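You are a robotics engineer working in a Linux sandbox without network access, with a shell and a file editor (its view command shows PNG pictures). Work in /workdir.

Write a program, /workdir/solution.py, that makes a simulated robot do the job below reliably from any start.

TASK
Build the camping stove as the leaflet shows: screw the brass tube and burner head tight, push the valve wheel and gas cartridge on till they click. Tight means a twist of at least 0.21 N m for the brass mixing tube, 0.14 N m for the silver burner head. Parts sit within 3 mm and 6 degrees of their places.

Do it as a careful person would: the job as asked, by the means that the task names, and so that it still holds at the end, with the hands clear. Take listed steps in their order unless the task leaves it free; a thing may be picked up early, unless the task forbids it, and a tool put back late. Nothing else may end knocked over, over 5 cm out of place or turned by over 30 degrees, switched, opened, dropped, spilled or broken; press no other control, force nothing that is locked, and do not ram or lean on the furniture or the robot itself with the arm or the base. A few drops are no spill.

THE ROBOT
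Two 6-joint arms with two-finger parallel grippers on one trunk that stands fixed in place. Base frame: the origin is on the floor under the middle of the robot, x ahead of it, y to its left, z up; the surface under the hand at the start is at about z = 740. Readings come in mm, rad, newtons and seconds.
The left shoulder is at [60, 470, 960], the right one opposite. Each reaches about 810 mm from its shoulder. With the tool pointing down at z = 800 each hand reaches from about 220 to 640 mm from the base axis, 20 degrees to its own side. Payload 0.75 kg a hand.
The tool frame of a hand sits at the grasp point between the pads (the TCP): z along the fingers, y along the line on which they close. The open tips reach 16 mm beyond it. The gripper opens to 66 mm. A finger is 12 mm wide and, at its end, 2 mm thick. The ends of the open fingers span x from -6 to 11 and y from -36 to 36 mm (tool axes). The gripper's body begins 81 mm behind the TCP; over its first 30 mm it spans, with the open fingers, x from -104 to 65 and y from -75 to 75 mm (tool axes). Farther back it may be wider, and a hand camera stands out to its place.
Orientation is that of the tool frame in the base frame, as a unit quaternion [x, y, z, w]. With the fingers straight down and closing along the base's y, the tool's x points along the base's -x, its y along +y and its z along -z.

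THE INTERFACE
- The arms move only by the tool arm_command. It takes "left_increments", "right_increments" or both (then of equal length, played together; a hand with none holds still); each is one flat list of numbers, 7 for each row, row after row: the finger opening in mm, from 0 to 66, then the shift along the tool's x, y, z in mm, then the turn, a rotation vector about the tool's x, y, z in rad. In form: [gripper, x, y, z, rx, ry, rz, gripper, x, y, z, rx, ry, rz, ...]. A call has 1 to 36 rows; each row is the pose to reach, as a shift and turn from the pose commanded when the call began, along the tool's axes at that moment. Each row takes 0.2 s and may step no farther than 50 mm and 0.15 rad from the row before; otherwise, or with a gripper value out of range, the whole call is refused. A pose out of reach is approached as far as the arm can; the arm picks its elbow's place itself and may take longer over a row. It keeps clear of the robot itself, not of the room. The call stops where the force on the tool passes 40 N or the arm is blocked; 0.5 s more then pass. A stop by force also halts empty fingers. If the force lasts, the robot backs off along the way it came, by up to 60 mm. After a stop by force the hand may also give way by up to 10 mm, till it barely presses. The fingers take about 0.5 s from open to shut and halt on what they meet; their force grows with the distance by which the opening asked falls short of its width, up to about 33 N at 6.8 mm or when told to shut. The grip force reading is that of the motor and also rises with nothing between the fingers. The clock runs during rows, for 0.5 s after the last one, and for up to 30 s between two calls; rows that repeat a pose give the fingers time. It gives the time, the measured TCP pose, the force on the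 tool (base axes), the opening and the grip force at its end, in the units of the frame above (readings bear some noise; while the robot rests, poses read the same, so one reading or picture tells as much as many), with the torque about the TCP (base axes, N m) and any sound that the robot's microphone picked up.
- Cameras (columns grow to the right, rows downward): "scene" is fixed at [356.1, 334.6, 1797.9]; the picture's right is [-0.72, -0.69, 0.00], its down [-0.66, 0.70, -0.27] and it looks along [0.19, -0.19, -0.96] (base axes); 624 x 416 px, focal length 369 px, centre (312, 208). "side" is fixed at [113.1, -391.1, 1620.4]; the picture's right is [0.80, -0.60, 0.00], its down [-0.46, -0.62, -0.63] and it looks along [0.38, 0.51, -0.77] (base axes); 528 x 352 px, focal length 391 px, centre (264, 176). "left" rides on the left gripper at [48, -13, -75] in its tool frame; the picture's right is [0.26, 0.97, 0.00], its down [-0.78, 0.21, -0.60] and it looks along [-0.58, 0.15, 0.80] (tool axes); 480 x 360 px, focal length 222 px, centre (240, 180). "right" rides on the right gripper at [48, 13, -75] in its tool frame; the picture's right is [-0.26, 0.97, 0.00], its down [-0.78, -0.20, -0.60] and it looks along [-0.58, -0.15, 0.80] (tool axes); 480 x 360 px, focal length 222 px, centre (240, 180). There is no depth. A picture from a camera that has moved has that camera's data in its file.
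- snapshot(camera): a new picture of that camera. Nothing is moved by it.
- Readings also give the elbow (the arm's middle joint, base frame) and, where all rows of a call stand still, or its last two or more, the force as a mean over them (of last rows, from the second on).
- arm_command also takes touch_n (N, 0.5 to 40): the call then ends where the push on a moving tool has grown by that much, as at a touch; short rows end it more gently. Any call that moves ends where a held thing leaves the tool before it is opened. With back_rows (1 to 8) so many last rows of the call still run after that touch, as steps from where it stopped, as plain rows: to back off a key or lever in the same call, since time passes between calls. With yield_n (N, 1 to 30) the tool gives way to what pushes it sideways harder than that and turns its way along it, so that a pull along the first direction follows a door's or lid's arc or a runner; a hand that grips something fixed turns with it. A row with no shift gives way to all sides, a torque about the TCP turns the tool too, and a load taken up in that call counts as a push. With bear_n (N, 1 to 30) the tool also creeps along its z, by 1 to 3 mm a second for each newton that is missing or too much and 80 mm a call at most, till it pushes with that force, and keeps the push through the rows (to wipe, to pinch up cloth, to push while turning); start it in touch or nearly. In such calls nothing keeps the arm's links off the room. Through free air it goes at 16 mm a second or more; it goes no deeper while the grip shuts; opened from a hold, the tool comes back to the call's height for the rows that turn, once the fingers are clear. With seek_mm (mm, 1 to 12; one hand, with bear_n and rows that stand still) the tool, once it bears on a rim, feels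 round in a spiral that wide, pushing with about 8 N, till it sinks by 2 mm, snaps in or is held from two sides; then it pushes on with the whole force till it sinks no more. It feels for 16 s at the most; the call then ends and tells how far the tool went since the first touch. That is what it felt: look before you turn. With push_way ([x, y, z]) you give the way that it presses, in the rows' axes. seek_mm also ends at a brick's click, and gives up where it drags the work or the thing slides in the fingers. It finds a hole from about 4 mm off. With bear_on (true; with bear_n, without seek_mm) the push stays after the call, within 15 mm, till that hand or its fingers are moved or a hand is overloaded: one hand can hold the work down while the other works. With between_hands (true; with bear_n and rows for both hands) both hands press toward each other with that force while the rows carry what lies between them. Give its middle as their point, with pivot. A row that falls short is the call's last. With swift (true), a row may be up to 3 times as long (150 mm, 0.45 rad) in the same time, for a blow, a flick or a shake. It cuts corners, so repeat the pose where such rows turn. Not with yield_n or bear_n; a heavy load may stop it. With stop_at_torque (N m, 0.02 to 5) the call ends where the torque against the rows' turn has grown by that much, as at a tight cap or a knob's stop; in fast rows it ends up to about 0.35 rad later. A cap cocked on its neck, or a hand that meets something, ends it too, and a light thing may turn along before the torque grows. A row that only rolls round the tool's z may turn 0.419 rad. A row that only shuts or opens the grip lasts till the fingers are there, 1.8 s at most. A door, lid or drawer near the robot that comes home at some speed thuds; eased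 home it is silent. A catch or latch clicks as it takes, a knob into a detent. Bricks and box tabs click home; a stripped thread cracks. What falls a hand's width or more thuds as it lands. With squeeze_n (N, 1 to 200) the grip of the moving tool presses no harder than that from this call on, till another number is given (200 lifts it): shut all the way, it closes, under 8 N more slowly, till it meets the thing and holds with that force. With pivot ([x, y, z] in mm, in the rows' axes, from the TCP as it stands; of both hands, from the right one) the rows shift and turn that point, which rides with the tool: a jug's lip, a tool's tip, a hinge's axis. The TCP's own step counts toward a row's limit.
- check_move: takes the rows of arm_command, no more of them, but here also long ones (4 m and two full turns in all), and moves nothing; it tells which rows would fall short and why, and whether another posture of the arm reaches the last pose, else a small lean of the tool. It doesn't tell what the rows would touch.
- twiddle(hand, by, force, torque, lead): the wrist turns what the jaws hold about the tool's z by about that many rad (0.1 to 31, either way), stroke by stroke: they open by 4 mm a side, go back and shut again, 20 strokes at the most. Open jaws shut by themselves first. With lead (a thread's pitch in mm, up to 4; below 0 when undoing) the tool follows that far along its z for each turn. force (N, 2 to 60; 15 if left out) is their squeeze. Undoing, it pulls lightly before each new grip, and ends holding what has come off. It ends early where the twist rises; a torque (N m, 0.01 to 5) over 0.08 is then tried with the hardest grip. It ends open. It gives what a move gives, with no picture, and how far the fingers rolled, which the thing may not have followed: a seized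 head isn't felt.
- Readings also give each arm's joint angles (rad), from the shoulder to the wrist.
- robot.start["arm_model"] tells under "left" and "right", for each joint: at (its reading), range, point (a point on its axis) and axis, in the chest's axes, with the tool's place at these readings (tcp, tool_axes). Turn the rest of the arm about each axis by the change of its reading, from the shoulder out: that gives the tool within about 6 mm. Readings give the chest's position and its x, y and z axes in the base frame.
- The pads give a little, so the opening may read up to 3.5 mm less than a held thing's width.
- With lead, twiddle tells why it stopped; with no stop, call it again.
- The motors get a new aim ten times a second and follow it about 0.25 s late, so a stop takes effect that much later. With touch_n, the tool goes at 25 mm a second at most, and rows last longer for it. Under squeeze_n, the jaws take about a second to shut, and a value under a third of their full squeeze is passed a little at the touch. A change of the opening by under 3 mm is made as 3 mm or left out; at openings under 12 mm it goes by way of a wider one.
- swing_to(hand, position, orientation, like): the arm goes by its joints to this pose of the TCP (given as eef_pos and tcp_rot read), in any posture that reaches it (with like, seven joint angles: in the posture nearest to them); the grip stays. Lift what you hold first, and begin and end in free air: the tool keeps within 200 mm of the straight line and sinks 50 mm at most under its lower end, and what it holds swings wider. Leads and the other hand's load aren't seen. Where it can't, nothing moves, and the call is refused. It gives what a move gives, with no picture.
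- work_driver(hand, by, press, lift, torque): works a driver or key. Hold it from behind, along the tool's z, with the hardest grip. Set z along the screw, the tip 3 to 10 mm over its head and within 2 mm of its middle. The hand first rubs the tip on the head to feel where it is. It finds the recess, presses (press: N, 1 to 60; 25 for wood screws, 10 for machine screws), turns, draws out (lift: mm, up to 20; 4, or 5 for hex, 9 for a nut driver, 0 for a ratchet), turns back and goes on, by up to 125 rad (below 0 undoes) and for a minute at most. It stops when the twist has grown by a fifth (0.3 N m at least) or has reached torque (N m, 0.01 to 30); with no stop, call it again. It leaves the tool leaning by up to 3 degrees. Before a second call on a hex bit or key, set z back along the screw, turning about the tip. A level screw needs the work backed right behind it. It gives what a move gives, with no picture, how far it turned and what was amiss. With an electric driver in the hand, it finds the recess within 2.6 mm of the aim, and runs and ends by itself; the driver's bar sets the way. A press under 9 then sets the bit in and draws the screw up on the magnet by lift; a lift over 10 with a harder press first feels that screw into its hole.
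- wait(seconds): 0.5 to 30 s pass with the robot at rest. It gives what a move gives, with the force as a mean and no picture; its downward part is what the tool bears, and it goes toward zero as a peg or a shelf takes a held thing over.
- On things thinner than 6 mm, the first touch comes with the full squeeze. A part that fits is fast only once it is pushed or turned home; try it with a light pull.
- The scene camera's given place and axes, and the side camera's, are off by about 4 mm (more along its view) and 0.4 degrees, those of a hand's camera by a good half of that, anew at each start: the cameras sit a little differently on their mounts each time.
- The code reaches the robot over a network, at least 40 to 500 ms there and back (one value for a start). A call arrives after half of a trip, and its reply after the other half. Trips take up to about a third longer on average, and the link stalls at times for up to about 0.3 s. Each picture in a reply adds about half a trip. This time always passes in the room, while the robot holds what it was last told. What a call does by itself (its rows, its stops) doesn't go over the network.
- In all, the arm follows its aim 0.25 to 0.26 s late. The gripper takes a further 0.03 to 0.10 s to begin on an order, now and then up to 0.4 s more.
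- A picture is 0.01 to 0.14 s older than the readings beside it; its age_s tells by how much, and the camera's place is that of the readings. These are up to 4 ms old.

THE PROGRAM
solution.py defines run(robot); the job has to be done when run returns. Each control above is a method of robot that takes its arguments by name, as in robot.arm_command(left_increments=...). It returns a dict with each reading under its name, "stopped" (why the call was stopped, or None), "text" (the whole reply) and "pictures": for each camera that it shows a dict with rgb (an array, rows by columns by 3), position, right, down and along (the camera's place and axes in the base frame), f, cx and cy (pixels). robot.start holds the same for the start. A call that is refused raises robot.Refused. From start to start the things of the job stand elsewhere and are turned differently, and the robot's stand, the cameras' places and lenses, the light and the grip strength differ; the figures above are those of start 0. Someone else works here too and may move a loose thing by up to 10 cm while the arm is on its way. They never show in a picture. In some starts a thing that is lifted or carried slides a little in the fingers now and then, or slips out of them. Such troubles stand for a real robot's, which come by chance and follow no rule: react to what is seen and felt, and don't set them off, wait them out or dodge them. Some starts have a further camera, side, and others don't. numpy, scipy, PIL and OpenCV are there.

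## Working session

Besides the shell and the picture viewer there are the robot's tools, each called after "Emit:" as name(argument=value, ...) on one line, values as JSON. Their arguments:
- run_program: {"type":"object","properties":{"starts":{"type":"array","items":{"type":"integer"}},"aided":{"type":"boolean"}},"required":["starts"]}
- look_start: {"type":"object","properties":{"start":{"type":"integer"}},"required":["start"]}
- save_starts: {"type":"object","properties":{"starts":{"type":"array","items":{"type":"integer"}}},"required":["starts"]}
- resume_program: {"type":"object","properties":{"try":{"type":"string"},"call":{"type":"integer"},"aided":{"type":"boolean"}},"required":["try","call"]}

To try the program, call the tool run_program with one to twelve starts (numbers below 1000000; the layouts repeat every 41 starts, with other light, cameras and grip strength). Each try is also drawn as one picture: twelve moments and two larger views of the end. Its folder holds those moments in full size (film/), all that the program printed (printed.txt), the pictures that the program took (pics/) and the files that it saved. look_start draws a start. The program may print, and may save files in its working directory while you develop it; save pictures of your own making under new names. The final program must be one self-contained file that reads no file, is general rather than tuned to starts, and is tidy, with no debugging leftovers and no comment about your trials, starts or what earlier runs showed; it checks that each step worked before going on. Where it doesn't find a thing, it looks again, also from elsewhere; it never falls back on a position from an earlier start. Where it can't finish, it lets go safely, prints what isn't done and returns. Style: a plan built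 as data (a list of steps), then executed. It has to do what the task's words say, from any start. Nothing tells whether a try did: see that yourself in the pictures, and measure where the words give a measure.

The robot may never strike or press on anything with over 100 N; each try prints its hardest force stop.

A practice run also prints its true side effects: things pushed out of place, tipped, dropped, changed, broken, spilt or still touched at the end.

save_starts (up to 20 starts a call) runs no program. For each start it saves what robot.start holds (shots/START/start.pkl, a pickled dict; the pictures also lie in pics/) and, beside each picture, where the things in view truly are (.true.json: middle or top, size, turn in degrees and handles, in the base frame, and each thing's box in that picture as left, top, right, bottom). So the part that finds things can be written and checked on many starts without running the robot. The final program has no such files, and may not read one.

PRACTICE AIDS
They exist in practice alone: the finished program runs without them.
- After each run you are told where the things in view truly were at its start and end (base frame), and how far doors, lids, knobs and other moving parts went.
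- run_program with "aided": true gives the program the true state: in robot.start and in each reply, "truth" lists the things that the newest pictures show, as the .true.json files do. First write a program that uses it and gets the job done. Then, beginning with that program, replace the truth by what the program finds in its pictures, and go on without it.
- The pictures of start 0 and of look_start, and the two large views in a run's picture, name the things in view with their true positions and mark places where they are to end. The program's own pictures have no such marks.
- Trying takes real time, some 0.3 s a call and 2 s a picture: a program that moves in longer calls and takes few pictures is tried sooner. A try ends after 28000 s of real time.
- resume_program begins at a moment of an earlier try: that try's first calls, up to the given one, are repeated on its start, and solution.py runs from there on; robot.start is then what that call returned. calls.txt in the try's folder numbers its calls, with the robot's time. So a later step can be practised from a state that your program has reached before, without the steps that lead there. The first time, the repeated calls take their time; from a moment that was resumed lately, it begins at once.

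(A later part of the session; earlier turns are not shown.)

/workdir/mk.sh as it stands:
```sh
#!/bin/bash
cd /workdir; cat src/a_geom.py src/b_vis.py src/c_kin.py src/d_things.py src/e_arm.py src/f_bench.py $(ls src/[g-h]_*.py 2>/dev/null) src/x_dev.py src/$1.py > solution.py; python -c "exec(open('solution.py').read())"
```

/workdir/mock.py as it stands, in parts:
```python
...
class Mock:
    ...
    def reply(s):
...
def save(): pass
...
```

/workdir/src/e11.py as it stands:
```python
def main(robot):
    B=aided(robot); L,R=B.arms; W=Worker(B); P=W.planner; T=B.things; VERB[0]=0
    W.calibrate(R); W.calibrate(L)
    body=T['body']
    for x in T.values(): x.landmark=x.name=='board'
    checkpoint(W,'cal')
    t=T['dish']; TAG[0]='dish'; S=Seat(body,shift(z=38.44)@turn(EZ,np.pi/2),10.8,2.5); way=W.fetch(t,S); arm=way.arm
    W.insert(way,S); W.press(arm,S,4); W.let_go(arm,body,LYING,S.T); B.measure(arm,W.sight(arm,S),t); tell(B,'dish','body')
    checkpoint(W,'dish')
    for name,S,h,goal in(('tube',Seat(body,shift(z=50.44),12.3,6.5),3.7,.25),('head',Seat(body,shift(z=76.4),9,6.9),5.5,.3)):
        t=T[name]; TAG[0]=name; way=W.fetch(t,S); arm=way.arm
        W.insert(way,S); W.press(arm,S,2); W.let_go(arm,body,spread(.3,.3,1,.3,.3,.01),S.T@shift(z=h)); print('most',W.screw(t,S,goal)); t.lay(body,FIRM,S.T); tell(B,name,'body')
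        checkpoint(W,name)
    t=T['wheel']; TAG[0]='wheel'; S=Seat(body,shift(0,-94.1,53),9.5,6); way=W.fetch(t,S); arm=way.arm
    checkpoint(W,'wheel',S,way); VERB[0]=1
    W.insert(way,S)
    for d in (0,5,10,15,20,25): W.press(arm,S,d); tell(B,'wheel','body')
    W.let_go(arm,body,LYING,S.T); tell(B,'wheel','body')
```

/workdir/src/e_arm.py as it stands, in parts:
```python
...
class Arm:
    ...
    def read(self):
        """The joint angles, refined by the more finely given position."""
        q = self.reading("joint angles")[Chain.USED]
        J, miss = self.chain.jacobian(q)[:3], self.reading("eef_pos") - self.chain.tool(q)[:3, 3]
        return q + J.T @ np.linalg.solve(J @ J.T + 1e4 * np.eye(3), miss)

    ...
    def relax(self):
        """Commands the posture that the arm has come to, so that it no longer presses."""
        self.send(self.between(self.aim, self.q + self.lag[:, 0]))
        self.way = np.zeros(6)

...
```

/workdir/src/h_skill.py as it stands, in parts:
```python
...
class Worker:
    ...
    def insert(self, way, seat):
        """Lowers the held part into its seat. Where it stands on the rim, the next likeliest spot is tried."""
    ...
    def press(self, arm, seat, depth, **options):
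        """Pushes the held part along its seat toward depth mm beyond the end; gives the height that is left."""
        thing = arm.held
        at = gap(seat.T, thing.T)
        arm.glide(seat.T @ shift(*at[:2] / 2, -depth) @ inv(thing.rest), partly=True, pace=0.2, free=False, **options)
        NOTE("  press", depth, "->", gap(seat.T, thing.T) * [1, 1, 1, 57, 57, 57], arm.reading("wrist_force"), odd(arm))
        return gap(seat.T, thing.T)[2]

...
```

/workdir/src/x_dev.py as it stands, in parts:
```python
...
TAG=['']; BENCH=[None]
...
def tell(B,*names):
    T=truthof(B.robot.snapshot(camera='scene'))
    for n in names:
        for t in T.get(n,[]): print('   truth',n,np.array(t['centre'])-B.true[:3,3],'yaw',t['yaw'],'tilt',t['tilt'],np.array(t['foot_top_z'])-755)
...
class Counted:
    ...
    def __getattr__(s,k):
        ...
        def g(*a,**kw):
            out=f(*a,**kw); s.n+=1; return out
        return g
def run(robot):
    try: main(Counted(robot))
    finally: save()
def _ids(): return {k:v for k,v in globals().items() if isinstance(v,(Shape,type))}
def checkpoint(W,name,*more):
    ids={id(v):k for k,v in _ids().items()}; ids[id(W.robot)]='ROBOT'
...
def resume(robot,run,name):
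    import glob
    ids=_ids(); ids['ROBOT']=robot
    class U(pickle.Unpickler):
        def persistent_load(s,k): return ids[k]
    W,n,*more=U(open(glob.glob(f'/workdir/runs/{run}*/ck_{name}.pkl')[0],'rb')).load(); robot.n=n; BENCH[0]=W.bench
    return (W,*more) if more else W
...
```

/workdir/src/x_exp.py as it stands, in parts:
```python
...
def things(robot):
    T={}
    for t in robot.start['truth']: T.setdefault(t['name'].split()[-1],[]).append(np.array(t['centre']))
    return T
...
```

```bash
cd /workdir; cat runs/020_start15/printed.txt | cut -c1-170 | head -220; ls runs/020_start15
```

```text
CHECKPOINT cal call 39
[97] relay 0.58 direct 6.94
[121] pick right dish gap 53.0 off [-0.39 -0.15  0.63 -0.03 -0.16  0.19]
[134] set down dish [1.04 0.67 1.2  0.01 0.   0.  ]
[139] direct 0.53 stretch 459.73 tilt 10.0
[166] pick left dish gap 52.8 off [-2.03 -0.52 -0.09  0.08 -0.23 -0.02]
[178]   lower [0. 0.] 18.8 -> [-1.6  -0.27 19.11 -0.17  0.32  0.45] [-10.5   9.5   1.1]
[180]   lower [0. 0.] 14.8 -> [ 0.39  0.12 14.11 -0.17 -0.21 -0.24] [-4.6  4.   0.8]
[183]   lower [0. 0.] 4.8 -> [-1.2  -0.71  7.02 -0.11  0.04  0.06] [ 1.3 -0.8  5.3]
[185]   lower [0. 0.] 1.8 -> [-0.84 -0.49  2.7  -0.01 -0.09  0.  ] [ 1.1 -0.4  3.4]
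[187]   lower [0. 0.] -0.2 -> [-0.92 -0.5   0.72 -0.   -0.12  0.02] [-0.1 -0.4  3. ]
[188]   press 4 -> [-0.96 -0.94  0.11  0.    0.02  0.  ] [-1.1  1.9  9.6] []
   truth dish [ 1.  0. 46.] yaw 150.0 tilt 0 [38. 54.]
   truth body [  0. -34.  31.] yaw -90.0 tilt 0 [ 0. 63.]
CHECKPOINT dish call 88
[194] relay 0.18 direct 4.15
[221] pick right tube gap 18.5 off [ 0.74  0.67  0.52 -0.03  0.06  0.17]
[234] set down tube [ 0.2  -2.35 -0.9  -0.    0.    0.01]
[238] direct 0.08 stretch 487.51 tilt 0.0
[268] pick left tube gap 18.5 off [-0.48  0.74  0.05 -0.09 -0.15  0.06]
[277]   lower [0. 0.] 20.3 -> [-2.4  -0.05 19.85  0.12  0.34 -0.09] [-10.4   9.8  -0.3]
[278]   lower [0. 0.] 16.3 -> [-0.35 -0.12 16.57  0.12  0.33  0.13] [-10.    8.4   1.1]
[284]   lower [0. 0.] 6.3 -> [-0.08 -0.06  5.78  0.02 -0.11 -0.02] [ 0.9 -0.5  3.4]
[286]   press 2 -> [ 0.01  0.09  4.47  0.03 -0.18 -0.01] [ 1.  -0.8 15.7] []
[292] stroke left 2.88 tilt 0.0 [ 0.74  0.59  1.48 -0.02  1.1   1.51]
[312]    turn 0.5 h 4.14 twist 0.06 lag -6.1 [-0.03  0.02  0.37] [-7.8  8.1  5.7]
[315]    turn 1.0 h 4.14 twist 0.01 lag -6.06 [ 0.1  -0.22  0.47] [-3.3  4.9  4.4]
[318]    turn 1.5 h 4.14 twist 0.09 lag -9.23 [-0.21 -0.06  0.84] [-7.8  7.8  7.4]
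[321]    turn 2.0 h 4.14 twist -0.04 lag -4.33 [0.08 0.04 1.01] [ 6.  -4.   3.6]
[324]    turn 2.5 h 4.14 twist -0.01 lag -3.09 [-0.15 -0.01  1.07] [-1.8  2.9  1.1]
[327]    turn 2.88 h 4.14 twist 0.03 lag -7.99 [-0.22  0.07  1.01] [ 4.5 -4.1  3.5]
   truth tube [ 0.  0. 71.] yaw -164.0 tilt 0 [54. 89.]
[349]    turn 0.5 h 4.06 twist 0.08 lag -6.26 [-0.34  1.02  0.7 ] [-7.6  8.   1.2]
[352]    turn 1.0 h 4.06 twist 0.04 lag -4.96 [-0.08  0.32  0.56] [-7.   6.1 -0.4]
[355]    turn 1.5 h 4.06 twist -0.0 lag -3.98 [-0.16 -0.17  0.78] [-5.6  4.8  4.9]
[358]    turn 2.0 h 4.06 twist 0.06 lag -8.99 [-0.03 -0.57  0.68] [ 7.9 -7.6  0.8]
[361]    turn 2.5 h 4.06 twist 0.01 lag -7.7 [-0.51 -1.11  1.03] [ 0.3 -0.7  0.6]
[364]    turn 2.88 h 4.06 twist 0.04 lag -5.56 [-0.68 -0.91  1.08] [ 3.1 -3.3 -1.1]
   truth tube [ 0.  0. 71.] yaw 32.0 tilt 0 [53. 88.]
[383]    turn 0.5 h 3.87 twist 0.02 lag -8.5 [0.63 0.28 0.25] [-7.9  7.4  3.8]
[386]    turn 1.0 h 3.87 twist -0.01 lag -6.1 [0.72 0.11 0.34] [-7.8  7.5  4. ]
[389]    turn 1.5 h 3.87 twist 0.05 lag -8.05 [0.5  0.17 0.47] [-10.2  10.5   3.4]
[392]    turn 2.0 h 3.87 twist 0.01 lag -7.03 [0.58 0.17 0.72] [ 9.9 -9.9 -0.2]
[395]    turn 2.5 h 3.87 twist -0.04 lag -7.72 [0.66 0.23 0.76] [ 9.6 -9.7 -0.4]
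[398]    turn 2.88 h 3.87 twist -0.03 lag -9.59 [0.59 0.24 0.83] [ 7.7 -5.8 -1.6]
   truth tube [ 0.  0. 70.] yaw -132.0 tilt 0 [53. 88.]
[416]    turn 0.5 h 3.45 twist 0.02 lag -8.76 [ 0.32  0.51 -0.23] [-8.8  6.8  2.6]
[419]    turn 1.0 h 3.45 twist 0.03 lag -2.68 [ 0.88  0.35 -0.22] [-9.   8.3  2.5]
[422]    turn 1.5 h 3.45 twist -0.01 lag -5.83 [ 0.81  0.18 -0.17] [-5.5  4.5  6.5]
[425]    turn 2.0 h 3.45 twist 0.03 lag -5.9 [ 0.61 -0.08  0.1 ] [ 4.5 -3.6  0.3]
[428]    turn 2.5 h 3.45 twist 0.04 lag -9.64 [ 0.76 -0.13  0.02] [ 4.7 -3.4  0.6]
[431]    turn 2.88 h 3.45 twist -0.01 lag -4.53 [ 0.6  -0.59  0.21] [10.5 -9.2  0. ]
   truth tube [ 0.  0. 69.] yaw 63.0 tilt 0 [52. 87.]
[449]    turn 0.5 h 2.82 twist 0.05 lag -7.82 [0.12 0.13 0.13] [-7.6  7.2  4.1]
[452]    turn 1.0 h 2.82 twist 0.06 lag -5.64 [0.06 0.41 0.23] [-2.9  4.1  5.3]
[456]    turn 1.5 h 2.82 twist 0.08 lag -10.72 [0.19 0.27 0.29] [-11.   10.8   6.2]
[458]    turn 2.0 h 2.82 twist -0.04 lag -5.76 [0.34 0.18 0.71] [10.7 -8.  -0.8]
[462]    turn 2.5 h 2.82 twist -0.0 lag -7.48 [ 0.56 -0.27  0.46] [-4.2  4.4 -5.6]
[464]    turn 2.88 h 2.82 twist -0.04 lag -5.35 [ 0.37 -0.48  0.78] [ 7.1 -5.6 -4.8]
   truth tube [ 0.  0. 69.] yaw -103.0 tilt 0 [51. 86.]
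[483]    turn 0.5 h 2.06 twist 0.09 lag -9.27 [-0.28 -0.08 -0.37] [-9.3  9.4  5.9]
[486]    turn 1.0 h 2.06 twist 0.02 lag -6.1 [-0.44  0.18 -0.19] [-2.7  4.2  6.3]
[489]    turn 1.5 h 2.06 twist -0.02 lag -8.19 [-0.57 -0.02 -0.11] [-11.5  10.6   7. ]
[492]    turn 2.0 h 2.06 twist -0.0 lag -7.23 [-0.38  0.07  0.04] [ 0.7  0.4 -5. ]
[495]    turn 2.5 h 2.06 twist 0.08 lag -12.96 [-0.23  0.37  0.31] [ 9.2 -8.1  0.2]
[498]    turn 2.88 h 2.06 twist -0.03 lag -2.84 [-0.16  0.28  0.22] [ 1.  -1.1 -3.6]
   truth tube [ 0.  0. 68.] yaw 93.0 tilt 0 [51. 86.]
[517]    turn 0.5 h 1.38 twist 0.05 lag -9.97 [-0.72 -0.22  0.31] [0.1 1.1 1.4]
[520]    turn 1.0 h 1.38 twist -0.02 lag -5.56 [-0.18  0.15  0.68] [-5.3  4.6  1. ]
[523]    turn 1.5 h 1.38 twist 0.06 lag -9.51 [-0.4  -0.17  0.61] [-0.3  1.8  1.3]
[530]    turn 2.0 h 1.38 twist 0.13 lag -14.49 [0.77 0.02 1.05] [-0.3  0.1  6.9]
[536]    turn 2.15 h 1.38 twist 0.15 lag -15.71 [ 0.25 -0.36  0.89] [ 9.2 -9.2 -0.5]
[542]    turn 2.3 h 1.38 twist 0.27 lag -31.0 [ 0.73 -0.14  0.64] [-3.7  4.   1.8]
   truth tube [ 0.  0. 68.] yaw -4.0 tilt 0 [50. 85.]
most 0.26931982874694965
   truth tube [ 0.  0. 68.] yaw -4.0 tilt 0 [50. 85.]
   truth body [  0. -33.  31.] yaw -90.0 tilt 0 [ 0. 63.]
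CHECKPOINT tube call 254
[550] direct 0.02 stretch 488.99 tilt 0.0
[567] pick left head gap 40.3 off [ 0.5   0.51  1.22 -0.   -0.1  -0.25]
[575]   lower [0. 0.] 17 -> [ 0.31 -1.51 17.49 -0.1  -0.1  -0.11] [-7.4  6.1  1.2]
[577]   lower [0. 0.] 13 -> [ 1.66  0.65 13.7  -0.15 -0.3  -0.1 ] [ 2.1 -2.3  4.6]
[583]   lower [0. 0.] 3 -> [ 1.41  0.86  8.41 -0.07 -0.35 -0.07] [ 1.  -1.  11.9]
[585]   lower [0. 0.] 0 -> [ 2.02 -0.16  5.61 -0.01 -0.64 -7.09] [-3.5  3.8 11.3]
[588]   press 2 -> [ 2.1  -0.05  5.7  -0.05 -0.67 -1.16] [-3.6  3.4 14. ] []
[593] stroke left 2.88 tilt 0.0 [ 0.73  0.55  1.47 -0.02  1.16  1.51]
[608]    turn 0.5 h 6.03 twist -0.04 lag -2.67 [0.08 0.86 0.49] [-11.5  10.1   3.6]
[611]    turn 1.0 h 6.03 twist 0.04 lag -0.99 [0.4  0.39 0.7 ] [-8.9  8.9  3. ]
[614]    turn 1.5 h 6.03 twist 0.05 lag -1.71 [ 0.42 -0.12  0.74] [-11.2  10.4   3.2]
[617]    turn 2.0 h 6.03 twist 0.08 lag -4.5 [ 0.13 -0.16  0.91] [ 3.3 -2.5 11. ]
[620]    turn 2.5 h 6.03 twist 0.03 lag -8.06 [-0.13 -0.22  1.04] [ 7.2 -6.9 -0.7]
[623]    turn 2.88 h 6.03 twist 0.03 lag -9.85 [-0.3  -0.01  1.24] [ 7.7 -5.3 -0.3]
   truth head [ 1.  0. 88.] yaw 45.0 tilt 0 [81. 95.]
[643]    turn 0.5 h 5.54 twist 0.03 lag -4.58 [ 0.18 -0.25 -0.26] [-10.7   8.5   5. ]
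[646]    turn 1.0 h 5.54 twist 0.05 lag -5.33 [-0.31 -0.32  0.04] [-8.3  7.9  4.7]
[649]    turn 1.5 h 5.54 twist -0.02 lag -3.38 [-0.15 -0.45  0.06] [-3.7  1.9  8.9]
[652]    turn 2.0 h 5.54 twist -0.01 lag -9.41 [-0.38 -0.26  0.4 ] [11.  -9.7  0.2]
[655]    turn 2.5 h 5.54 twist 0.07 lag -5.13 [-0.67 -0.33  0.43] [-0.1  0.3  0.7]
[658]    turn 2.88 h 5.54 twist -0.04 lag -8.02 [-0.54 -0.01  0.71] [ 9.1 -9.4  0.6]
   truth head [ 0.  0. 87.] yaw -119.0 tilt 0 [80. 94.]
[677]    turn 0.5 h 4.82 twist 0.06 lag -13.91 [-0.6  -0.01  1.46] [-8.   8.1  3. ]
[680]    turn 1.0 h 4.82 twist 0.09 lag -7.67 [-0.85 -0.1   1.37] [-4.3  3.8  3.1]
[682]    turn 1.5 h 4.82 twist 0.03 lag -13.69 [-1.02  0.09  1.64] [0.5 0.  7. ]
[686]    turn 2.0 h 4.82 twist 0.05 lag -11.69 [-1.23 -0.33  1.91] [ 7.3 -5.7 -4.4]
[689]    turn 2.5 h 4.82 twist 0.02 lag -15.38 [-1.28 -0.14  1.84] [ 6.8 -7.2 -5.2]
[691]    turn 2.88 h 4.82 twist -0.05 lag -5.24 [-0.99  0.07  2.11] [ 12.2 -12.4  -2.1]
   truth head [ 1.  0. 86.] yaw 75.0 tilt 0 [79. 93.]
[710]    turn 0.5 h 4.05 twist 0.03 lag -5.75 [ 1.14 -0.12  0.32] [-1.5  2.2  6.9]
[713]    turn 1.0 h 4.05 twist 0.02 lag -8.49 [ 0.79 -0.61  0.18] [-3.5  4.6  6. ]
[716]    turn 1.5 h 4.05 twist 0.09 lag -7.48 [ 0.56 -0.6   0.53] [-4.7  4.6  6.1]
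[719]    turn 2.0 h 4.05 twist 0.07 lag -10.46 [ 0.15 -0.28  0.46] [ 3.2 -2.5 11.3]
[722]    turn 2.5 h 4.05 twist -0.03 lag -11.15 [ 0.08 -0.25  0.83] [ 11.  -10.5   0.4]
[725]    turn 2.88 h 4.05 twist 0.03 lag -15.02 [ 0.01 -0.08  1.01] [ 6.6 -5.4  0. ]
   truth head [ 1.  0. 85.] yaw -89.0 tilt 0 [79. 92.]
[745]    turn 0.5 h 3.31 twist -0.01 lag -8.78 [ 0.4  -0.43 -0.14] [-9.3  9.2  5.4]
[748]    turn 1.0 h 3.31 twist 0.03 lag -10.64 [ 0.22 -0.31  0.11] [-7.9  8.4  5.1]
[751]    turn 1.5 h 3.31 twist 0.05 lag -6.72 [-0.01 -0.37  0.04] [-8.8  8.4  5.6]
[754]    turn 2.0 h 3.31 twist -0.02 lag -9.76 [-0.08 -0.16  0.52] [10.7 -9.8  0.8]
[757]    turn 2.5 h 3.31 twist 0.04 lag -12.49 [0.04 0.05 0.77] [ 6.1 -6.2  0.8]
[760]    turn 2.88 h 3.31 twist -0.05 lag -3.38 [-0.16 -0.36  0.71] [-2.8  1.4  0.7]
   truth head [ 0.  0. 85.] yaw 106.0 tilt 0 [78. 91.]
[780]    turn 0.5 h 2.56 twist 0.02 lag -3.97 [-0.02 -0.57  0.22] [-11.4   9.9   4.2]
[783]    turn 1.0 h 2.56 twist -0.01 lag -5.59 [-0.4  -0.53  0.32] [-9.1  8.8  3.1]
[786]    turn 1.5 h 2.56 twist 0.02 lag -6.51 [-0.61 -0.17  0.43] [-9.1  9.1  2.4]
[789]    turn 2.0 h 2.56 twist -0.02 lag -8.44 [-0.75 -0.05  0.84] [11.1 -9.5 -0.7]
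[792]    turn 2.5 h 2.56 twist -0.02 lag -6.1 [-0.32 -0.29  0.71] [ 5.  -3.8 -3.2]
[795]    turn 2.88 h 2.56 twist 0.05 lag -14.95 [-0.05 -0.38  0.92] [ 4.8 -5.9 -3.2]
   truth head [ 0.  0. 84.] yaw -59.0 tilt 0 [77. 91.]
[814]    turn 0.5 h 1.68 twist 0.06 lag -5.39 [0.8  0.24 0.73] [-8.5  7.6  4. ]
[816]    turn 1.0 h 1.68 twist 0.03 lag -8.0 [ 0.52 -0.18  0.81] [-9.5  8.1  2.6]
[823]    turn 1.5 h 1.68 twist 0.06 lag -13.91 [-0.44 -0.49  1.02] [-2.1  1.7  5. ]
[830]    turn 2.0 h 1.68 twist 0.26 lag -28.84 [-0.73 -0.36  1.07] [ 7.8 -8.1 -3.3]
[837]    turn 2.5 h 1.68 twist 0.48 lag -48.5 [-0.57 -0.1   1.34] [ 8.1 -8.4 -3.4]
[844]    turn 2.88 h 1.68 twist 0.74 lag -78.35 [0.22 0.3  1.88] [ 8.5 -9.2 -4. ]
   truth head [ 0.  0. 83.] yaw 170.0 tilt 0 [77. 90.]
[866]    turn 0.5 h 1.15 twist 0.49 lag -51.84 [-4.88  0.83 -0.16] [-4.3  5.2  0. ]
   truth head [ 0.  0. 83.] yaw 169.0 tilt 0 [77. 90.]
most 0.49082402444461787
   truth head [ 0.  0. 83.] yaw 169.0 tilt 0 [77. 90.]
   truth body [  0. -34.  31.] yaw -91.0 tilt 0 [ 0. 63.]
CHECKPOINT head call 415
[874] direct 1.1 stretch 562.18 tilt 20.0
[900] pick right wheel gap 23.5 off [-0.17 -1.06 -0.09  0.1  -0.25  0.25]
CHECKPOINT wheel call 428
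  r look n148 sup0.83 z0.6 [0.14 0.14 0.11 0.03 0.02 0.03]
  r body n556 sup0.71 z5.3 [-0.   -0.12  1.79 -0.2   0.45  0.03]
  r tight n91 sup0.78 z0.4 [ 0.05  0.05 -0.15  0.    0.06 -0.  ]
  r wheel n91 sup0.78 z0.3 [ 0.07  0.05 -0.19  0.01  0.09 -0.  ]
[910]   lower [0. 0.] 17.5 -> [ 1.5  -2.11 18.84 -0.21 -0.38 -0.01] [0.2 1.5 4.2]
[912]   lower [0. 0.] 13.5 -> [ 0.2   0.52 13.26 -0.08  0.04  0.07] [-0.6 -1.7  3.6]
  r look n147 sup0.82 z0.9 [0.13 0.15 0.03 0.03 0.02 0.02]
  r body n501 sup0.72 z1.6 [-0.28 -0.42  0.33 -0.04  0.22  0.  ]
  r tight n91 sup0.78 z0.3 [-0.04  0.03  0.07  0.02 -0.03 -0.  ]
  r wheel n91 sup0.78 z0.4 [-0.09  0.09  0.18  0.07 -0.13 -0.  ]
[915]   lower [0. 0.] 3.5 -> [ 0.24  0.92  3.85 -0.15 -0.03  0.05] [-5.6 -9.   2. ]
[916]   press 0 -> [0.09 0.68 1.28 0.11 0.06 0.01] [-2.  -1.8  3.6] []
   truth wheel [ -1. -95.  63.] yaw 30.0 tilt 0 [54. 72.]
   truth body [  0. -34.  31.] yaw -91.0 tilt 0 [ 0. 63.]
[918]   press 5 -> [ 1.02  0.52 -0.11  0.05 -0.16  0.1 ] [-0.3  0.2  7. ] []
   truth wheel [  0. -94.  62.] yaw 30.0 tilt 0 [53. 70.]
   truth body [  0. -34.  32.] yaw -91.0 tilt 0 [ 0. 63.]
[921]   press 10 -> [ 1.61  0.1  -0.17 -0.14 -0.34 -0.13] [-3.6 -3.8 13.5] []
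   truth wheel [  0. -94.  62.] yaw 29.0 tilt 0 [53. 70.]
   truth body [  0. -34.  31.] yaw -90.0 tilt 0 [ 0. 63.]
[923]   press 15 -> [ 2.8  -0.16 -0.31  0.07 -0.68 -0.08] [-4.9 -6.9 19. ] []
   truth wheel [  1. -93.  62.] yaw 29.0 tilt 0 [53. 70.]
   truth body [  0. -33.  31.] yaw -90.0 tilt 0 [ 0. 63.]
[926]   press 20 -> [ 3.61 -0.5  -0.9   0.   -0.95 -0.01] [ -9.4 -13.4  22. ] []
   truth wheel [  1. -93.  62.] yaw 27.0 tilt 0 [53. 70.]
   truth body [  1. -33.  31.] yaw -90.0 tilt 0 [ 0. 63.]
[928]   press 25 -> [ 5.54 -0.54 -3.41 -0.01 -1.16 -0.  ] [-15.3 -24.6  21.9] []
   truth wheel [  1. -93.  62.] yaw 24.0 tilt 3 [53. 71.]
   truth body [  1. -33.  31.] yaw -90.0 tilt 0 [ 0. 63.]
   truth wheel [  1. -94.  62.] yaw 25.0 tilt 0 [53. 70.]
   truth body [  1. -33.  31.] yaw -90.0 tilt 0 [ 0. 63.]
calls.txt
ck_cal.pkl
ck_dish.pkl
ck_head.pkl
ck_tube.pkl
ck_wheel.pkl
film
film.png
log.pkl
moves.pkl
pics
printed.txt
solution.py
```

View /workdir/runs/020_start15/film.png

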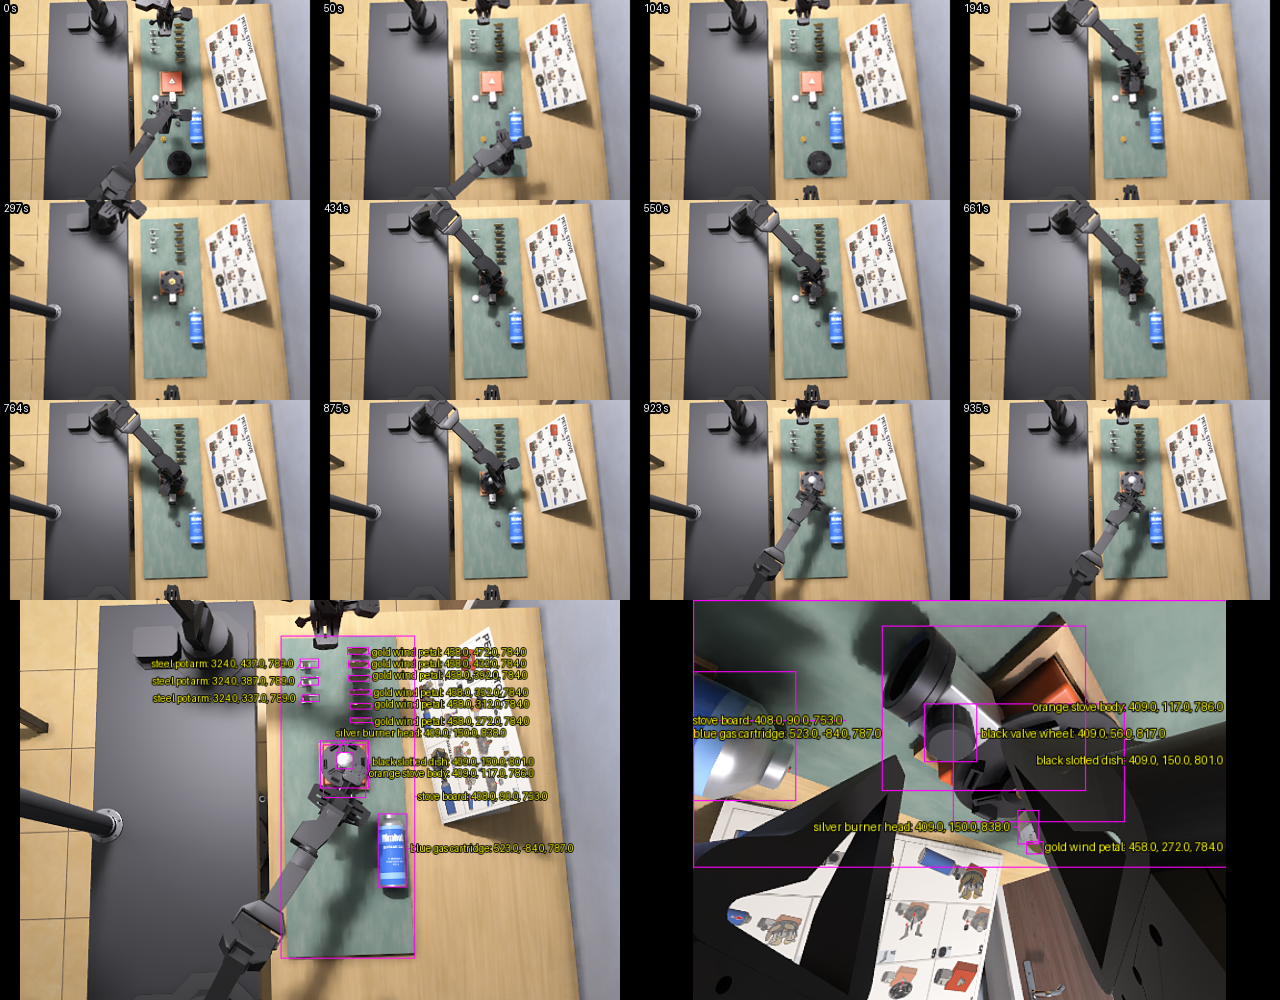

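```bash
cd /workdir; tail -30 runs/020_start15/calls.txt | cut -c1-260; grep -il "click\|sound\|thud" runs/*/calls.txt runs/*/printed.txt; python -c "
import pickle
s=pickle.load(open('shots/15/start.pkl','rb')); print(s.keys()); print(s['text'])"
```

```text
422 892.8 s snapshot
423 895.0 s arm_command
424 895.3 s snapshot
425 897.3 s arm_command
426 898.5 s arm_command
427 900.3 s arm_command
428 902.1 s arm_command
429 907.1 s arm_command
430 908.0 s arm_command
431 908.4 s snapshot
432 910.5 s arm_command
433 912.1 s arm_command
434 912.4 s snapshot
435 914.7 s arm_command
436 916.3 s arm_command
437 916.6 s snapshot
438 918.5 s arm_command
439 918.7 s snapshot
440 920.6 s arm_command
441 920.9 s snapshot
442 923.0 s arm_command
443 923.3 s snapshot
444 925.6 s arm_command
445 925.9 s snapshot
446 928.4 s arm_command
447 928.7 s snapshot
448 929.8 s arm_command
449 931.5 s arm_command
450 934.3 s arm_command
451 934.6 s snapshot
dict_keys(['stopped', 'text', 'time_s', 'left_eef_pos', 'left_tcp_rot', 'left_wrist_force', 'left_moment', 'left_finger_gap', 'left_gripper_force', 'left_joint angles', 'left_elbow', 'right_eef_pos', 'right_tcp_rot', 'right_wrist_force', 'right_moment', 'right_finger_gap', 'right_gripper_force', 'right_joint angles', 'right_elbow', 'chest position', 'chest axes', 'pictures', 'arm_model'])
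time_s: 0.0
left_eef_pos: [369.7, 339.3, 1065.0]
left_tcp_rot: [0.001, 1.0, 0.003, -0.008]
left_wrist_force: [0.5, -0.3, 0.4]
left_moment: [0.01, -0.07, 0.02]
left_finger_gap: 66.0
left_gripper_force: 0.1
left_joint angles: [0.398, -0.066, 0.0, 1.632, 0.002, 1.593, 0.396]
left_elbow: [96.1, 454.9, 1262.9]
right_eef_pos: [348.1, -54.8, 1006.1]
right_tcp_rot: [-0.003, 1.0, -0.005, -0.005]
right_wrist_force: [0.6, -0.6, -0.6]
right_moment: [-0.06, 0.01, 0.01]
right_finger_gap: 66.0
right_gripper_force: 0.0
right_joint angles: [0.963, 0.559, 0.0, 0.935, 0.003, 1.663, 0.956]
right_elbow: [179.0, -298.0, 1183.1]
chest position: [0.0, -0.1, 960.0]
chest axes: [[1.0, 0.0, 0.0], [0.0, 1.0, 0.0], [0.0, 0.0, 1.0]]
```

```bash
cd /workdir; python - <<'E'
s=open('src/x_dev.py').read()
s=s.replace("""            out=f(*a,**kw); s.n+=1; return out
""","""            out=f(*a,**kw); s.n+=1
            o=[l for l in out.get('text','').split('\\n') if not l.startswith(('left_','right_','chest','time')) and 'joints allow' not in l and l.strip()] if k!='snapshot' else []
            ks=[x for x in out if not x.startswith(('left_','right_','chest','time','stopped','text','pictures','truth'))]
            if o or ks: print(f'  !! call {s.n} {k} t={out.get("time_s")}',o,{x:out[x] for x in ks})
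            return out
""")
open('src/x_dev.py','w').write(s)
open('src/e12.py','w').write('''def main(robot):
    W,S,way=resume(robot,'020','wheel'); B=W.bench; arm=way.arm; body=B.things['body']; VERB[0]=1; TAG[0]='wheel'
    W.insert(way,S)
    print(arm.reply['text'])
    for d in (0,5,10,15): W.press(arm,S,d); tell(B,'wheel','body')
    arm.relax()
    for d in (-2,-5,-10,-15): W.press(arm,S,d); tell(B,'wheel','body')
''')
E
./mk.sh e12
```

```text
(no output)
```

Emit:
resume_program(try="020_start15", call=428, aided=true)

```text
start 15: the program ran to its end; ended at 941 s after 28 calls; force stops 0; side effects: stove wheel is still touched; picture: runs/021_start15/film.png
truly, at the start (base frame, mm): black slotted dish middle [431.0, -276.0, 763.0], turned -152.0 degrees; steel pot arm middle [324.0, 439.0, 789.0], turned 0.0 degrees; steel pot arm middle [324.0, 389.0, 789.0], turned 0.0 degrees; steel pot arm middle [324.0, 339.0, 789.0], turned 0.0 degrees; gold wind petal middle [458.0, 474.0, 784.0], turned 0.0 degrees; gold wind petal middle [458.0, 434.0, 784.0], turned 0.0 degrees; gold wind petal middle [458.0, 394.0, 784.0], turned 0.0 degrees; gold wind petal middle [458.0, 354.0, 784.0], turned 0.0 degrees; gold wind petal middle [458.0, 314.0, 784.0], turned 0.0 degrees; gold wind petal middle [458.0, 274.0, 784.0], turned 0.0 degrees; brass mixing tube middle [352.0, -150.0, 772.0], turned -23.0 degrees; silver burner head middle [319.0, 68.0, 762.0], turned 174.0 degrees; black valve wheel middle [431.0, -70.0, 763.0], turned 19.0 degrees; blue gas cartridge middle [523.0, -83.0, 787.0], turned -180.0 degrees; stove board middle [408.0, 90.0, 753.0], turned -90.0 degrees; orange stove body middle [408.0, 116.0, 786.0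], turned -90.0 degrees
truly, at the end (base frame, mm): black slotted dish middle [408.0, 150.0, 801.0], turned 150.0 degrees; steel pot arm middle [324.0, 437.0, 789.0], turned 0.0 degrees; steel pot arm middle [324.0, 387.0, 789.0], turned 0.0 degrees; steel pot arm middle [324.0, 337.0, 789.0], turned 0.0 degrees; gold wind petal middle [458.0, 472.0, 784.0], turned 0.0 degrees; gold wind petal middle [458.0, 432.0, 784.0], turned 0.0 degrees; gold wind petal middle [458.0, 392.0, 784.0], turned 0.0 degrees; gold wind petal middle [458.0, 352.0, 784.0], turned 0.0 degrees; gold wind petal middle [458.0, 312.0, 784.0], turned 0.0 degrees; gold wind petal middle [458.0, 272.0, 784.0], turned 0.0 degrees; brass mixing tube middle [408.0, 150.0, 823.0], turned -27.0 degrees; silver burner head middle [408.0, 150.0, 838.0], turned 169.0 degrees; black valve wheel middle [407.0, 55.0, 823.0], turned 29.0 degrees; blue gas cartridge middle [523.0, -84.0, 787.0], turned -180.0 degrees; stove board middle [408.0, 90.0, 753.0], turned -90.0 degrees; orange stove body middle [408.0, 116.0, 787.0], turned -91.0 degrees
6.6 [] {"right joints allow a turn about the tool's z of": [3.142, -2.793]}
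[927]   press 5 -> [ 1.28  0.62  0.24  0.08 -0.34 -0.04] [-4.6 -6.1  7.3] []
  !! call 443 snapshot t=None [] {'taken': ''}
   truth wheel [  0. -94.  62.] yaw 29.0 tilt 0 [53. 70.]
   truth body [  0. -34.  31.] yaw -91.0 tilt 0 [ 0. 63.]
  !! call 444 arm_command t=928.8 [] {"right joints allow a turn about the tool's z of": [3.142, -2.793]}
[929]   press 10 -> [ 1.66  0.56  0.2  -0.02 -0.31  0.02] [ -8.  -12.   13.3] []
  !! call 445 snapshot t=None [] {'taken': ''}
   truth wheel [  0. -94.  62.] yaw 29.0 tilt 0 [53. 70.]
   truth body [  0. -34.  31.] yaw -90.0 tilt 0 [ 0. 63.]
  !! call 446 arm_command t=931.2 [] {"right joints allow a turn about the tool's z of": [3.142, -2.793]}
[931]   press 15 -> [ 2.68 -0.21 -0.1  -0.15 -0.47  0.02] [ -6.9 -11.5  17.7] []
  !! call 447 snapshot t=None [] {'taken': ''}
   truth wheel [  1. -93.  62.] yaw 29.0 tilt 0 [53. 70.]
   truth body [  0. -33.  31.] yaw -90.0 tilt 0 [ 0. 63.]
  !! call 448 arm_command t=932.7 [] {"right joints allow a turn about the tool's z of": [3.142, -2.967]}
  !! call 449 arm_command t=934.2 [] {"right joints allow a turn about the tool's z of": [3.142, -2.967]}
[934]   press -2 -> [ 0.7   0.25  1.01 -0.05  0.2  -0.04] [-3.1 -3.1 -4.2] []
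  !! call 450 snapshot t=None [] {'taken': ''}
   truth wheel [  0. -94.  63.] yaw 29.0 tilt 1 [54. 71.]
   truth body [  0. -34.  31.] yaw -90.0 tilt 0 [ 0. 63.]
  !! call 451 arm_command t=936.4 [] {"right joints allow a turn about the tool's z of": [3.142, -2.793]}
[936]   press -5 -> [ 0.58  0.29  1.42 -0.05  0.2  -0.04] [ 9.7 14.6 -5.3] []
  !! call 452 snapshot t=None [] {'taken': ''}
   truth wheel [ -1. -95.  63.] yaw 29.0 tilt 1 [54. 72.]
   truth body [  0. -34.  31.] yaw -91.0 tilt 0 [ 0. 63.]
  !! call 453 arm_command t=938.6 [] {"right joints allow a turn about the tool's z of": [3.142, -2.793]}
[939]   press -10 -> [0.27 0.58 4.05 0.1  0.2  0.03] [11.2 17.8 -6.3] []
  !! call 454 snapshot t=None [] {'taken': ''}
   truth wheel [ -1. -95.  66.] yaw 29.0 tilt 1 [57. 74.]
   truth body [  0. -34.  32.] yaw -91.0 tilt 0 [ 0. 63.]
  !! call 455 arm_command t=940.8 [] {"right joints allow a turn about the tool's z of": [3.142, -2.967]}
[941]   press -15 -> [0.06 0.52 6.62 0.03 0.39 0.04] [ 3.8  6.7 -9.6] []
  !! call 456 snapshot t=None [] {'taken': ''}
   truth wheel [ -1. -95.  68.] yaw 29.0 tilt 1 [60. 77.]
   truth body [  0. -34.  32.] yaw -91.0 tilt 0 [ 0. 63.]
```

```bash
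cd /workdir; grep -v "joints allow\|taken" runs/021_start15/printed.txt | cut -c1-200 | head -60; grep "!!" runs/021_start15/printed.txt | cut -c1-220 | head -20
```

```text
  r look n151 sup0.82 z0.4 [ 0.03  0.09  0.15  0.02  0.02 -0.  ]
  r body n562 sup0.72 z5.5 [-0.04 -0.27  1.85 -0.21  0.47  0.01]
  r tight n91 sup0.79 z0.4 [ 0.02  0.08 -0.07  0.03 -0.06 -0.  ]
  r wheel n91 sup0.79 z0.4 [ 0.01  0.12 -0.02  0.08 -0.14 -0.  ]
[910]   lower [0. 0.] 17.5 -> [-1.21 -1.9  15.31  0.01  0.51 -0.18] [-11.9 -16.6   1.2]
[912]   lower [0. 0.] 13.5 -> [-0.16 -0.82 12.66  0.24  0.01 -0.03] [2.4 5.3 3.6]
  r look n144 sup0.84 z1.3 [0.18 0.25 0.01 0.03 0.02 0.03]
  r body n497 sup0.71 z1.4 [-0.27 -0.23  0.23  0.01  0.22  0.08]
  r tight n91 sup0.79 z0.3 [-0.04  0.05  0.03  0.07  0.02 -0.  ]
  r wheel n91 sup0.79 z0.4 [-0.05  0.09  0.06  0.13 -0.02 -0.  ]
[918]   lower [0. 0.] 3.5 -> [ 1.41  0.3   7.94 -0.17 -0.51 -0.16] [4.3 5.6 9. ]
[921]   lower [0. 0.] 0.5 -> [ 0.46  0.19  1.11 -0.16 -0.28 -6.48] [ -7.  -11.8   2.1]
time_s: 921.4
left_eef_pos: [366.1, 399.8, 1043.2]
left_tcp_rot: [0.002, 1.0, -0.007, 0.003]
left_wrist_force: [2.0, -0.6, -1.0]
left_moment: [0.01, -0.04, -0.02]
left_finger_gap: 59.8
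left_gripper_force: 0.0
left_joint angles: [0.218, -0.152, 0.0, 1.799, 0.012, 1.487, 0.213]
left_elbow: [73.1, 467.0, 1266.1]
right_eef_pos: [406.0, 58.9, 829.2]
right_tcp_rot: [-0.473, 0.862, 0.06, 0.174]
right_wrist_force: [-7.0, -11.8, 2.1]
right_moment: [-0.1, 0.18, -0.06]
right_finger_gap: 23.5
right_gripper_force: 32.9
right_joint angles: [1.012, 0.904, 0.0, 0.948, -0.079, 0.929, 0.042]
right_elbow: [205.3, -239.1, 1098.9]
chest position: [0.0, -0.1, 960.0]
chest axes: [[1.0, 0.0, 0.0], [0.0, 1.0, 0.0], [0.0, 0.0, 1.0]]
[925]   press 0 -> [ 0.23  0.59  0.72  0.14 -0.03 -0.15] [-3.4 -6.5  2.7] []
   truth wheel [ -1. -95.  62.] yaw 29.0 tilt 0 [54. 71.]
   truth body [  0. -34.  31.] yaw -91.0 tilt 0 [ 0. 63.]
[927]   press 5 -> [ 1.28  0.62  0.24  0.08 -0.34 -0.04] [-4.6 -6.1  7.3] []
   truth wheel [  0. -94.  62.] yaw 29.0 tilt 0 [53. 70.]
   truth body [  0. -34.  31.] yaw -91.0 tilt 0 [ 0. 63.]
[929]   press 10 -> [ 1.66  0.56  0.2  -0.02 -0.31  0.02] [ -8.  -12.   13.3] []
   truth wheel [  0. -94.  62.] yaw 29.0 tilt 0 [53. 70.]
   truth body [  0. -34.  31.] yaw -90.0 tilt 0 [ 0. 63.]
[931]   press 15 -> [ 2.68 -0.21 -0.1  -0.15 -0.47  0.02] [ -6.9 -11.5  17.7] []
   truth wheel [  1. -93.  62.] yaw 29.0 tilt 0 [53. 70.]
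   truth body [  0. -33.  31.] yaw -90.0 tilt 0 [ 0. 63.]
[934]   press -2 -> [ 0.7   0.25  1.01 -0.05  0.2  -0.04] [-3.1 -3.1 -4.2] []
   truth wheel [  0. -94.  63.] yaw 29.0 tilt 1 [54. 71.]
   truth body [  0. -34.  31.] yaw -90.0 tilt 0 [ 0. 63.]
[936]   press -5 -> [ 0.58  0.29  1.42 -0.05  0.2  -0.04] [ 9.7 14.6 -5.3] []
   truth wheel [ -1. -95.  63.] yaw 29.0 tilt 1 [54. 72.]
   truth body [  0. -34.  31.] yaw -91.0 tilt 0 [ 0. 63.]
[939]   press -10 -> [0.27 0.58 4.05 0.1  0.2  0.03] [11.2 17.8 -6.3] []
   truth wheel [ -1. -95.  66.] yaw 29.0 tilt 1 [57. 74.]
   truth body [  0. -34.  32.] yaw -91.0 tilt 0 [ 0. 63.]
[941]   press -15 -> [0.06 0.52 6.62 0.03 0.39 0.04] [ 3.8  6.7 -9.6] []
   truth wheel [ -1. -95.  68.] yaw 29.0 tilt 1 [60. 77.]
   truth body [  0. -34.  32.] yaw -91.0 tilt 0 [ 0. 63.]
  !! call 429 arm_command t=907.1 [] {"right joints allow a turn about the tool's z of": [3.142, -2.967]}
  !! call 430 arm_command t=908.0 [] {"right joints allow a turn about the tool's z of": [3.142, -2.967]}
  !! call 431 snapshot t=None [] {'taken': ''}
  !! call 432 arm_command t=910.5 [] {"right joints allow a turn about the tool's z of": [3.142, -2.967]}
  !! call 433 arm_command t=912.1 [] {"right joints allow a turn about the tool's z of": [3.142, -2.967]}
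  !! call 434 snapshot t=None [] {'taken': ''}
  !! call 435 arm_command t=914.0 [] {"right joints allow a turn about the tool's z of": [3.142, -2.793]}
  !! call 436 arm_command t=915.2 [] {"right joints allow a turn about the tool's z of": [3.142, -2.967]}
  !! call 437 arm_command t=916.4 [] {"right joints allow a turn about the tool's z of": [3.142, -2.967]}
  !! call 438 arm_command t=918.2 [] {"right joints allow a turn about the tool's z of": [3.142, -2.793]}
  !! call 439 arm_command t=921.4 [] {"right joints allow a turn about the tool's z of": [2.967, -2.967]}
  !! call 440 arm_command t=924.6 [] {"right joints allow a turn about the tool's z of": [3.142, -2.793]}
  !! call 441 snapshot t=None [] {'taken': ''}
  !! call 442 arm_command t=926.6 [] {"right joints allow a turn about the tool's z of": [3.142, -2.793]}
  !! call 443 snapshot t=None [] {'taken': ''}
  !! call 444 arm_command t=928.8 [] {"right joints allow a turn about the tool's z of": [3.142, -2.793]}
  !! call 445 snapshot t=None [] {'taken': ''}
  !! call 446 arm_command t=931.2 [] {"right joints allow a turn about the tool's z of": [3.142, -2.793]}
  !! call 447 snapshot t=None [] {'taken': ''}
  !! call 448 arm_command t=932.7 [] {"right joints allow a turn about the tool's z of": [3.142, -2.967]}
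```

```bash
cd /workdir; ls v pics | head -60; python - <<'E'
import json
d=json.load(open('shots/15/pics/000_scene.true.json')); print(d.keys())
for t in d['things']:
    if 'wheel' in t['name'] or 'body' in t['name'] or 'cartr' in t['name']: print(t)
E
ls runs/021_start15/film runs/021_start15/pics
```

```text
pics:

v:
a.png
b.png
o1.txt
o2.txt
poses.pkl
views.pkl
dict_keys(['time_s', 'things'])
{'name': 'black valve wheel', 'centre': [431.0, -70.0, 763.0], 'size': [25.0, 25.0, 17.0], 'yaw': 19.0, 'tilt': 0, 'foot_top_z': [755.0, 772.0], 'box': [344, 252, 354, 262]}
{'name': 'blue gas cartridge', 'centre': [523.0, -83.0, 787.0], 'size': [65.0, 65.0, 187.0], 'yaw': -180.0, 'tilt': 90, 'foot_top_z': [755.0, 820.0], 'box': [373, 222, 401, 298]}
{'name': 'orange stove body', 'centre': [408.0, 116.0, 786.0], 'size': [175.0, 108.0, 63.0], 'yaw': -90.0, 'tilt': 0, 'foot_top_z': [755.0, 818.0], 'box': [315, 150, 359, 219]}
runs/021_start15/film:
00_0s.png
01_40s.png
02_88s.png
03_135s.png
04_219s.png
05_315s.png
06_489s.png
07_680s.png
08_837s.png
09_927s.png
10_937s.png
11_941s.png

runs/021_start15/pics:
485_right.json
485_right.png
488_right.json
488_right.png
495_scene.json
495_scene.png
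497_scene.json
497_scene.png
499_scene.json
499_scene.png
501_scene.json
501_scene.png
504_scene.json
504_scene.png
506_scene.json
506_scene.png
508_scene.json
508_scene.png
510_scene.json
510_scene.png
```

```bash
cd /workdir; python - <<'E'
from PIL import Image
im=Image.open('runs/020_start15/film.png').crop((690,600,1230,1000)); im=im.resize((1350,1000),Image.LANCZOS); im.save('v/a.png')
E
ls runs; cat ortho.py | head -40
```

```text
003_start15
004_start15
005_start18
005_start37
006_start15
007_start15
008_start15
009_start25
010_start25
011_start25
012_start25
013_start15
014_start15
015_start15
016_start15
017_start15
018_start15
019_start15
020_start15
021_start15
import pickle, json, glob, numpy as np, cv2
def truth(s):
    T={}
    for f in glob.glob(f'shots/{s}/pics/*.true.json'):
        for t in json.load(open(f))['things']: T.setdefault(t['name'].split()[-1],{})[tuple(t['centre'])]=t
    return {k:list(v.values()) for k,v in T.items()}
def proj(p,X):
    d=X-p['position']; z=d@p['along']
    return np.stack([p['cx']+p['f']*(d@p['right'])/z,p['cy']+p['f']*(d@p['down'])/z],-1)
if __name__=='__main__':
  out=[]
  for z in (755,785):
    ims=[]
    for s in range(40):
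        d=pickle.load(open(f'shots/{s}/start.pkl','rb')); b=truth(s)['board'][0]['centre']
        p=d['pictures']['scene']
        ys,xs=np.meshgrid(np.arange(400,-520,-.5),np.arange(200,-200,-.5))
        X=np.stack([b[0]+xs,b[1]+60+ys,z+0*xs],-1)
        uv=(proj(p,X)-.5).astype(np.float32)
        im=cv2.remap(p['rgb'],uv[...,0],uv[...,1],cv2.INTER_CUBIC)
        g=lambda a:cv2.GaussianBlur((a[...,0].astype(np.float32)-a[...,2]).clip(-20,200),(0,0),2)
        if ims:
            r=g(ims[0])[250:550,650:950]; m=cv2.matchTemplate(g(im)[200:600,600:1000],r,cv2.TM_CCOEFF_NORMED); j,i=np.unravel_index(m.argmax(),m.shape)
            if m.max()<.8: continue
            im=np.roll(im,(50-j,50-i),(0,1))
        ims.append(im)
    out.append(np.median(np.array(ims),0).astype(np.uint8))
  cv2.imwrite('v/a.png',out[1][...,::-1])
```

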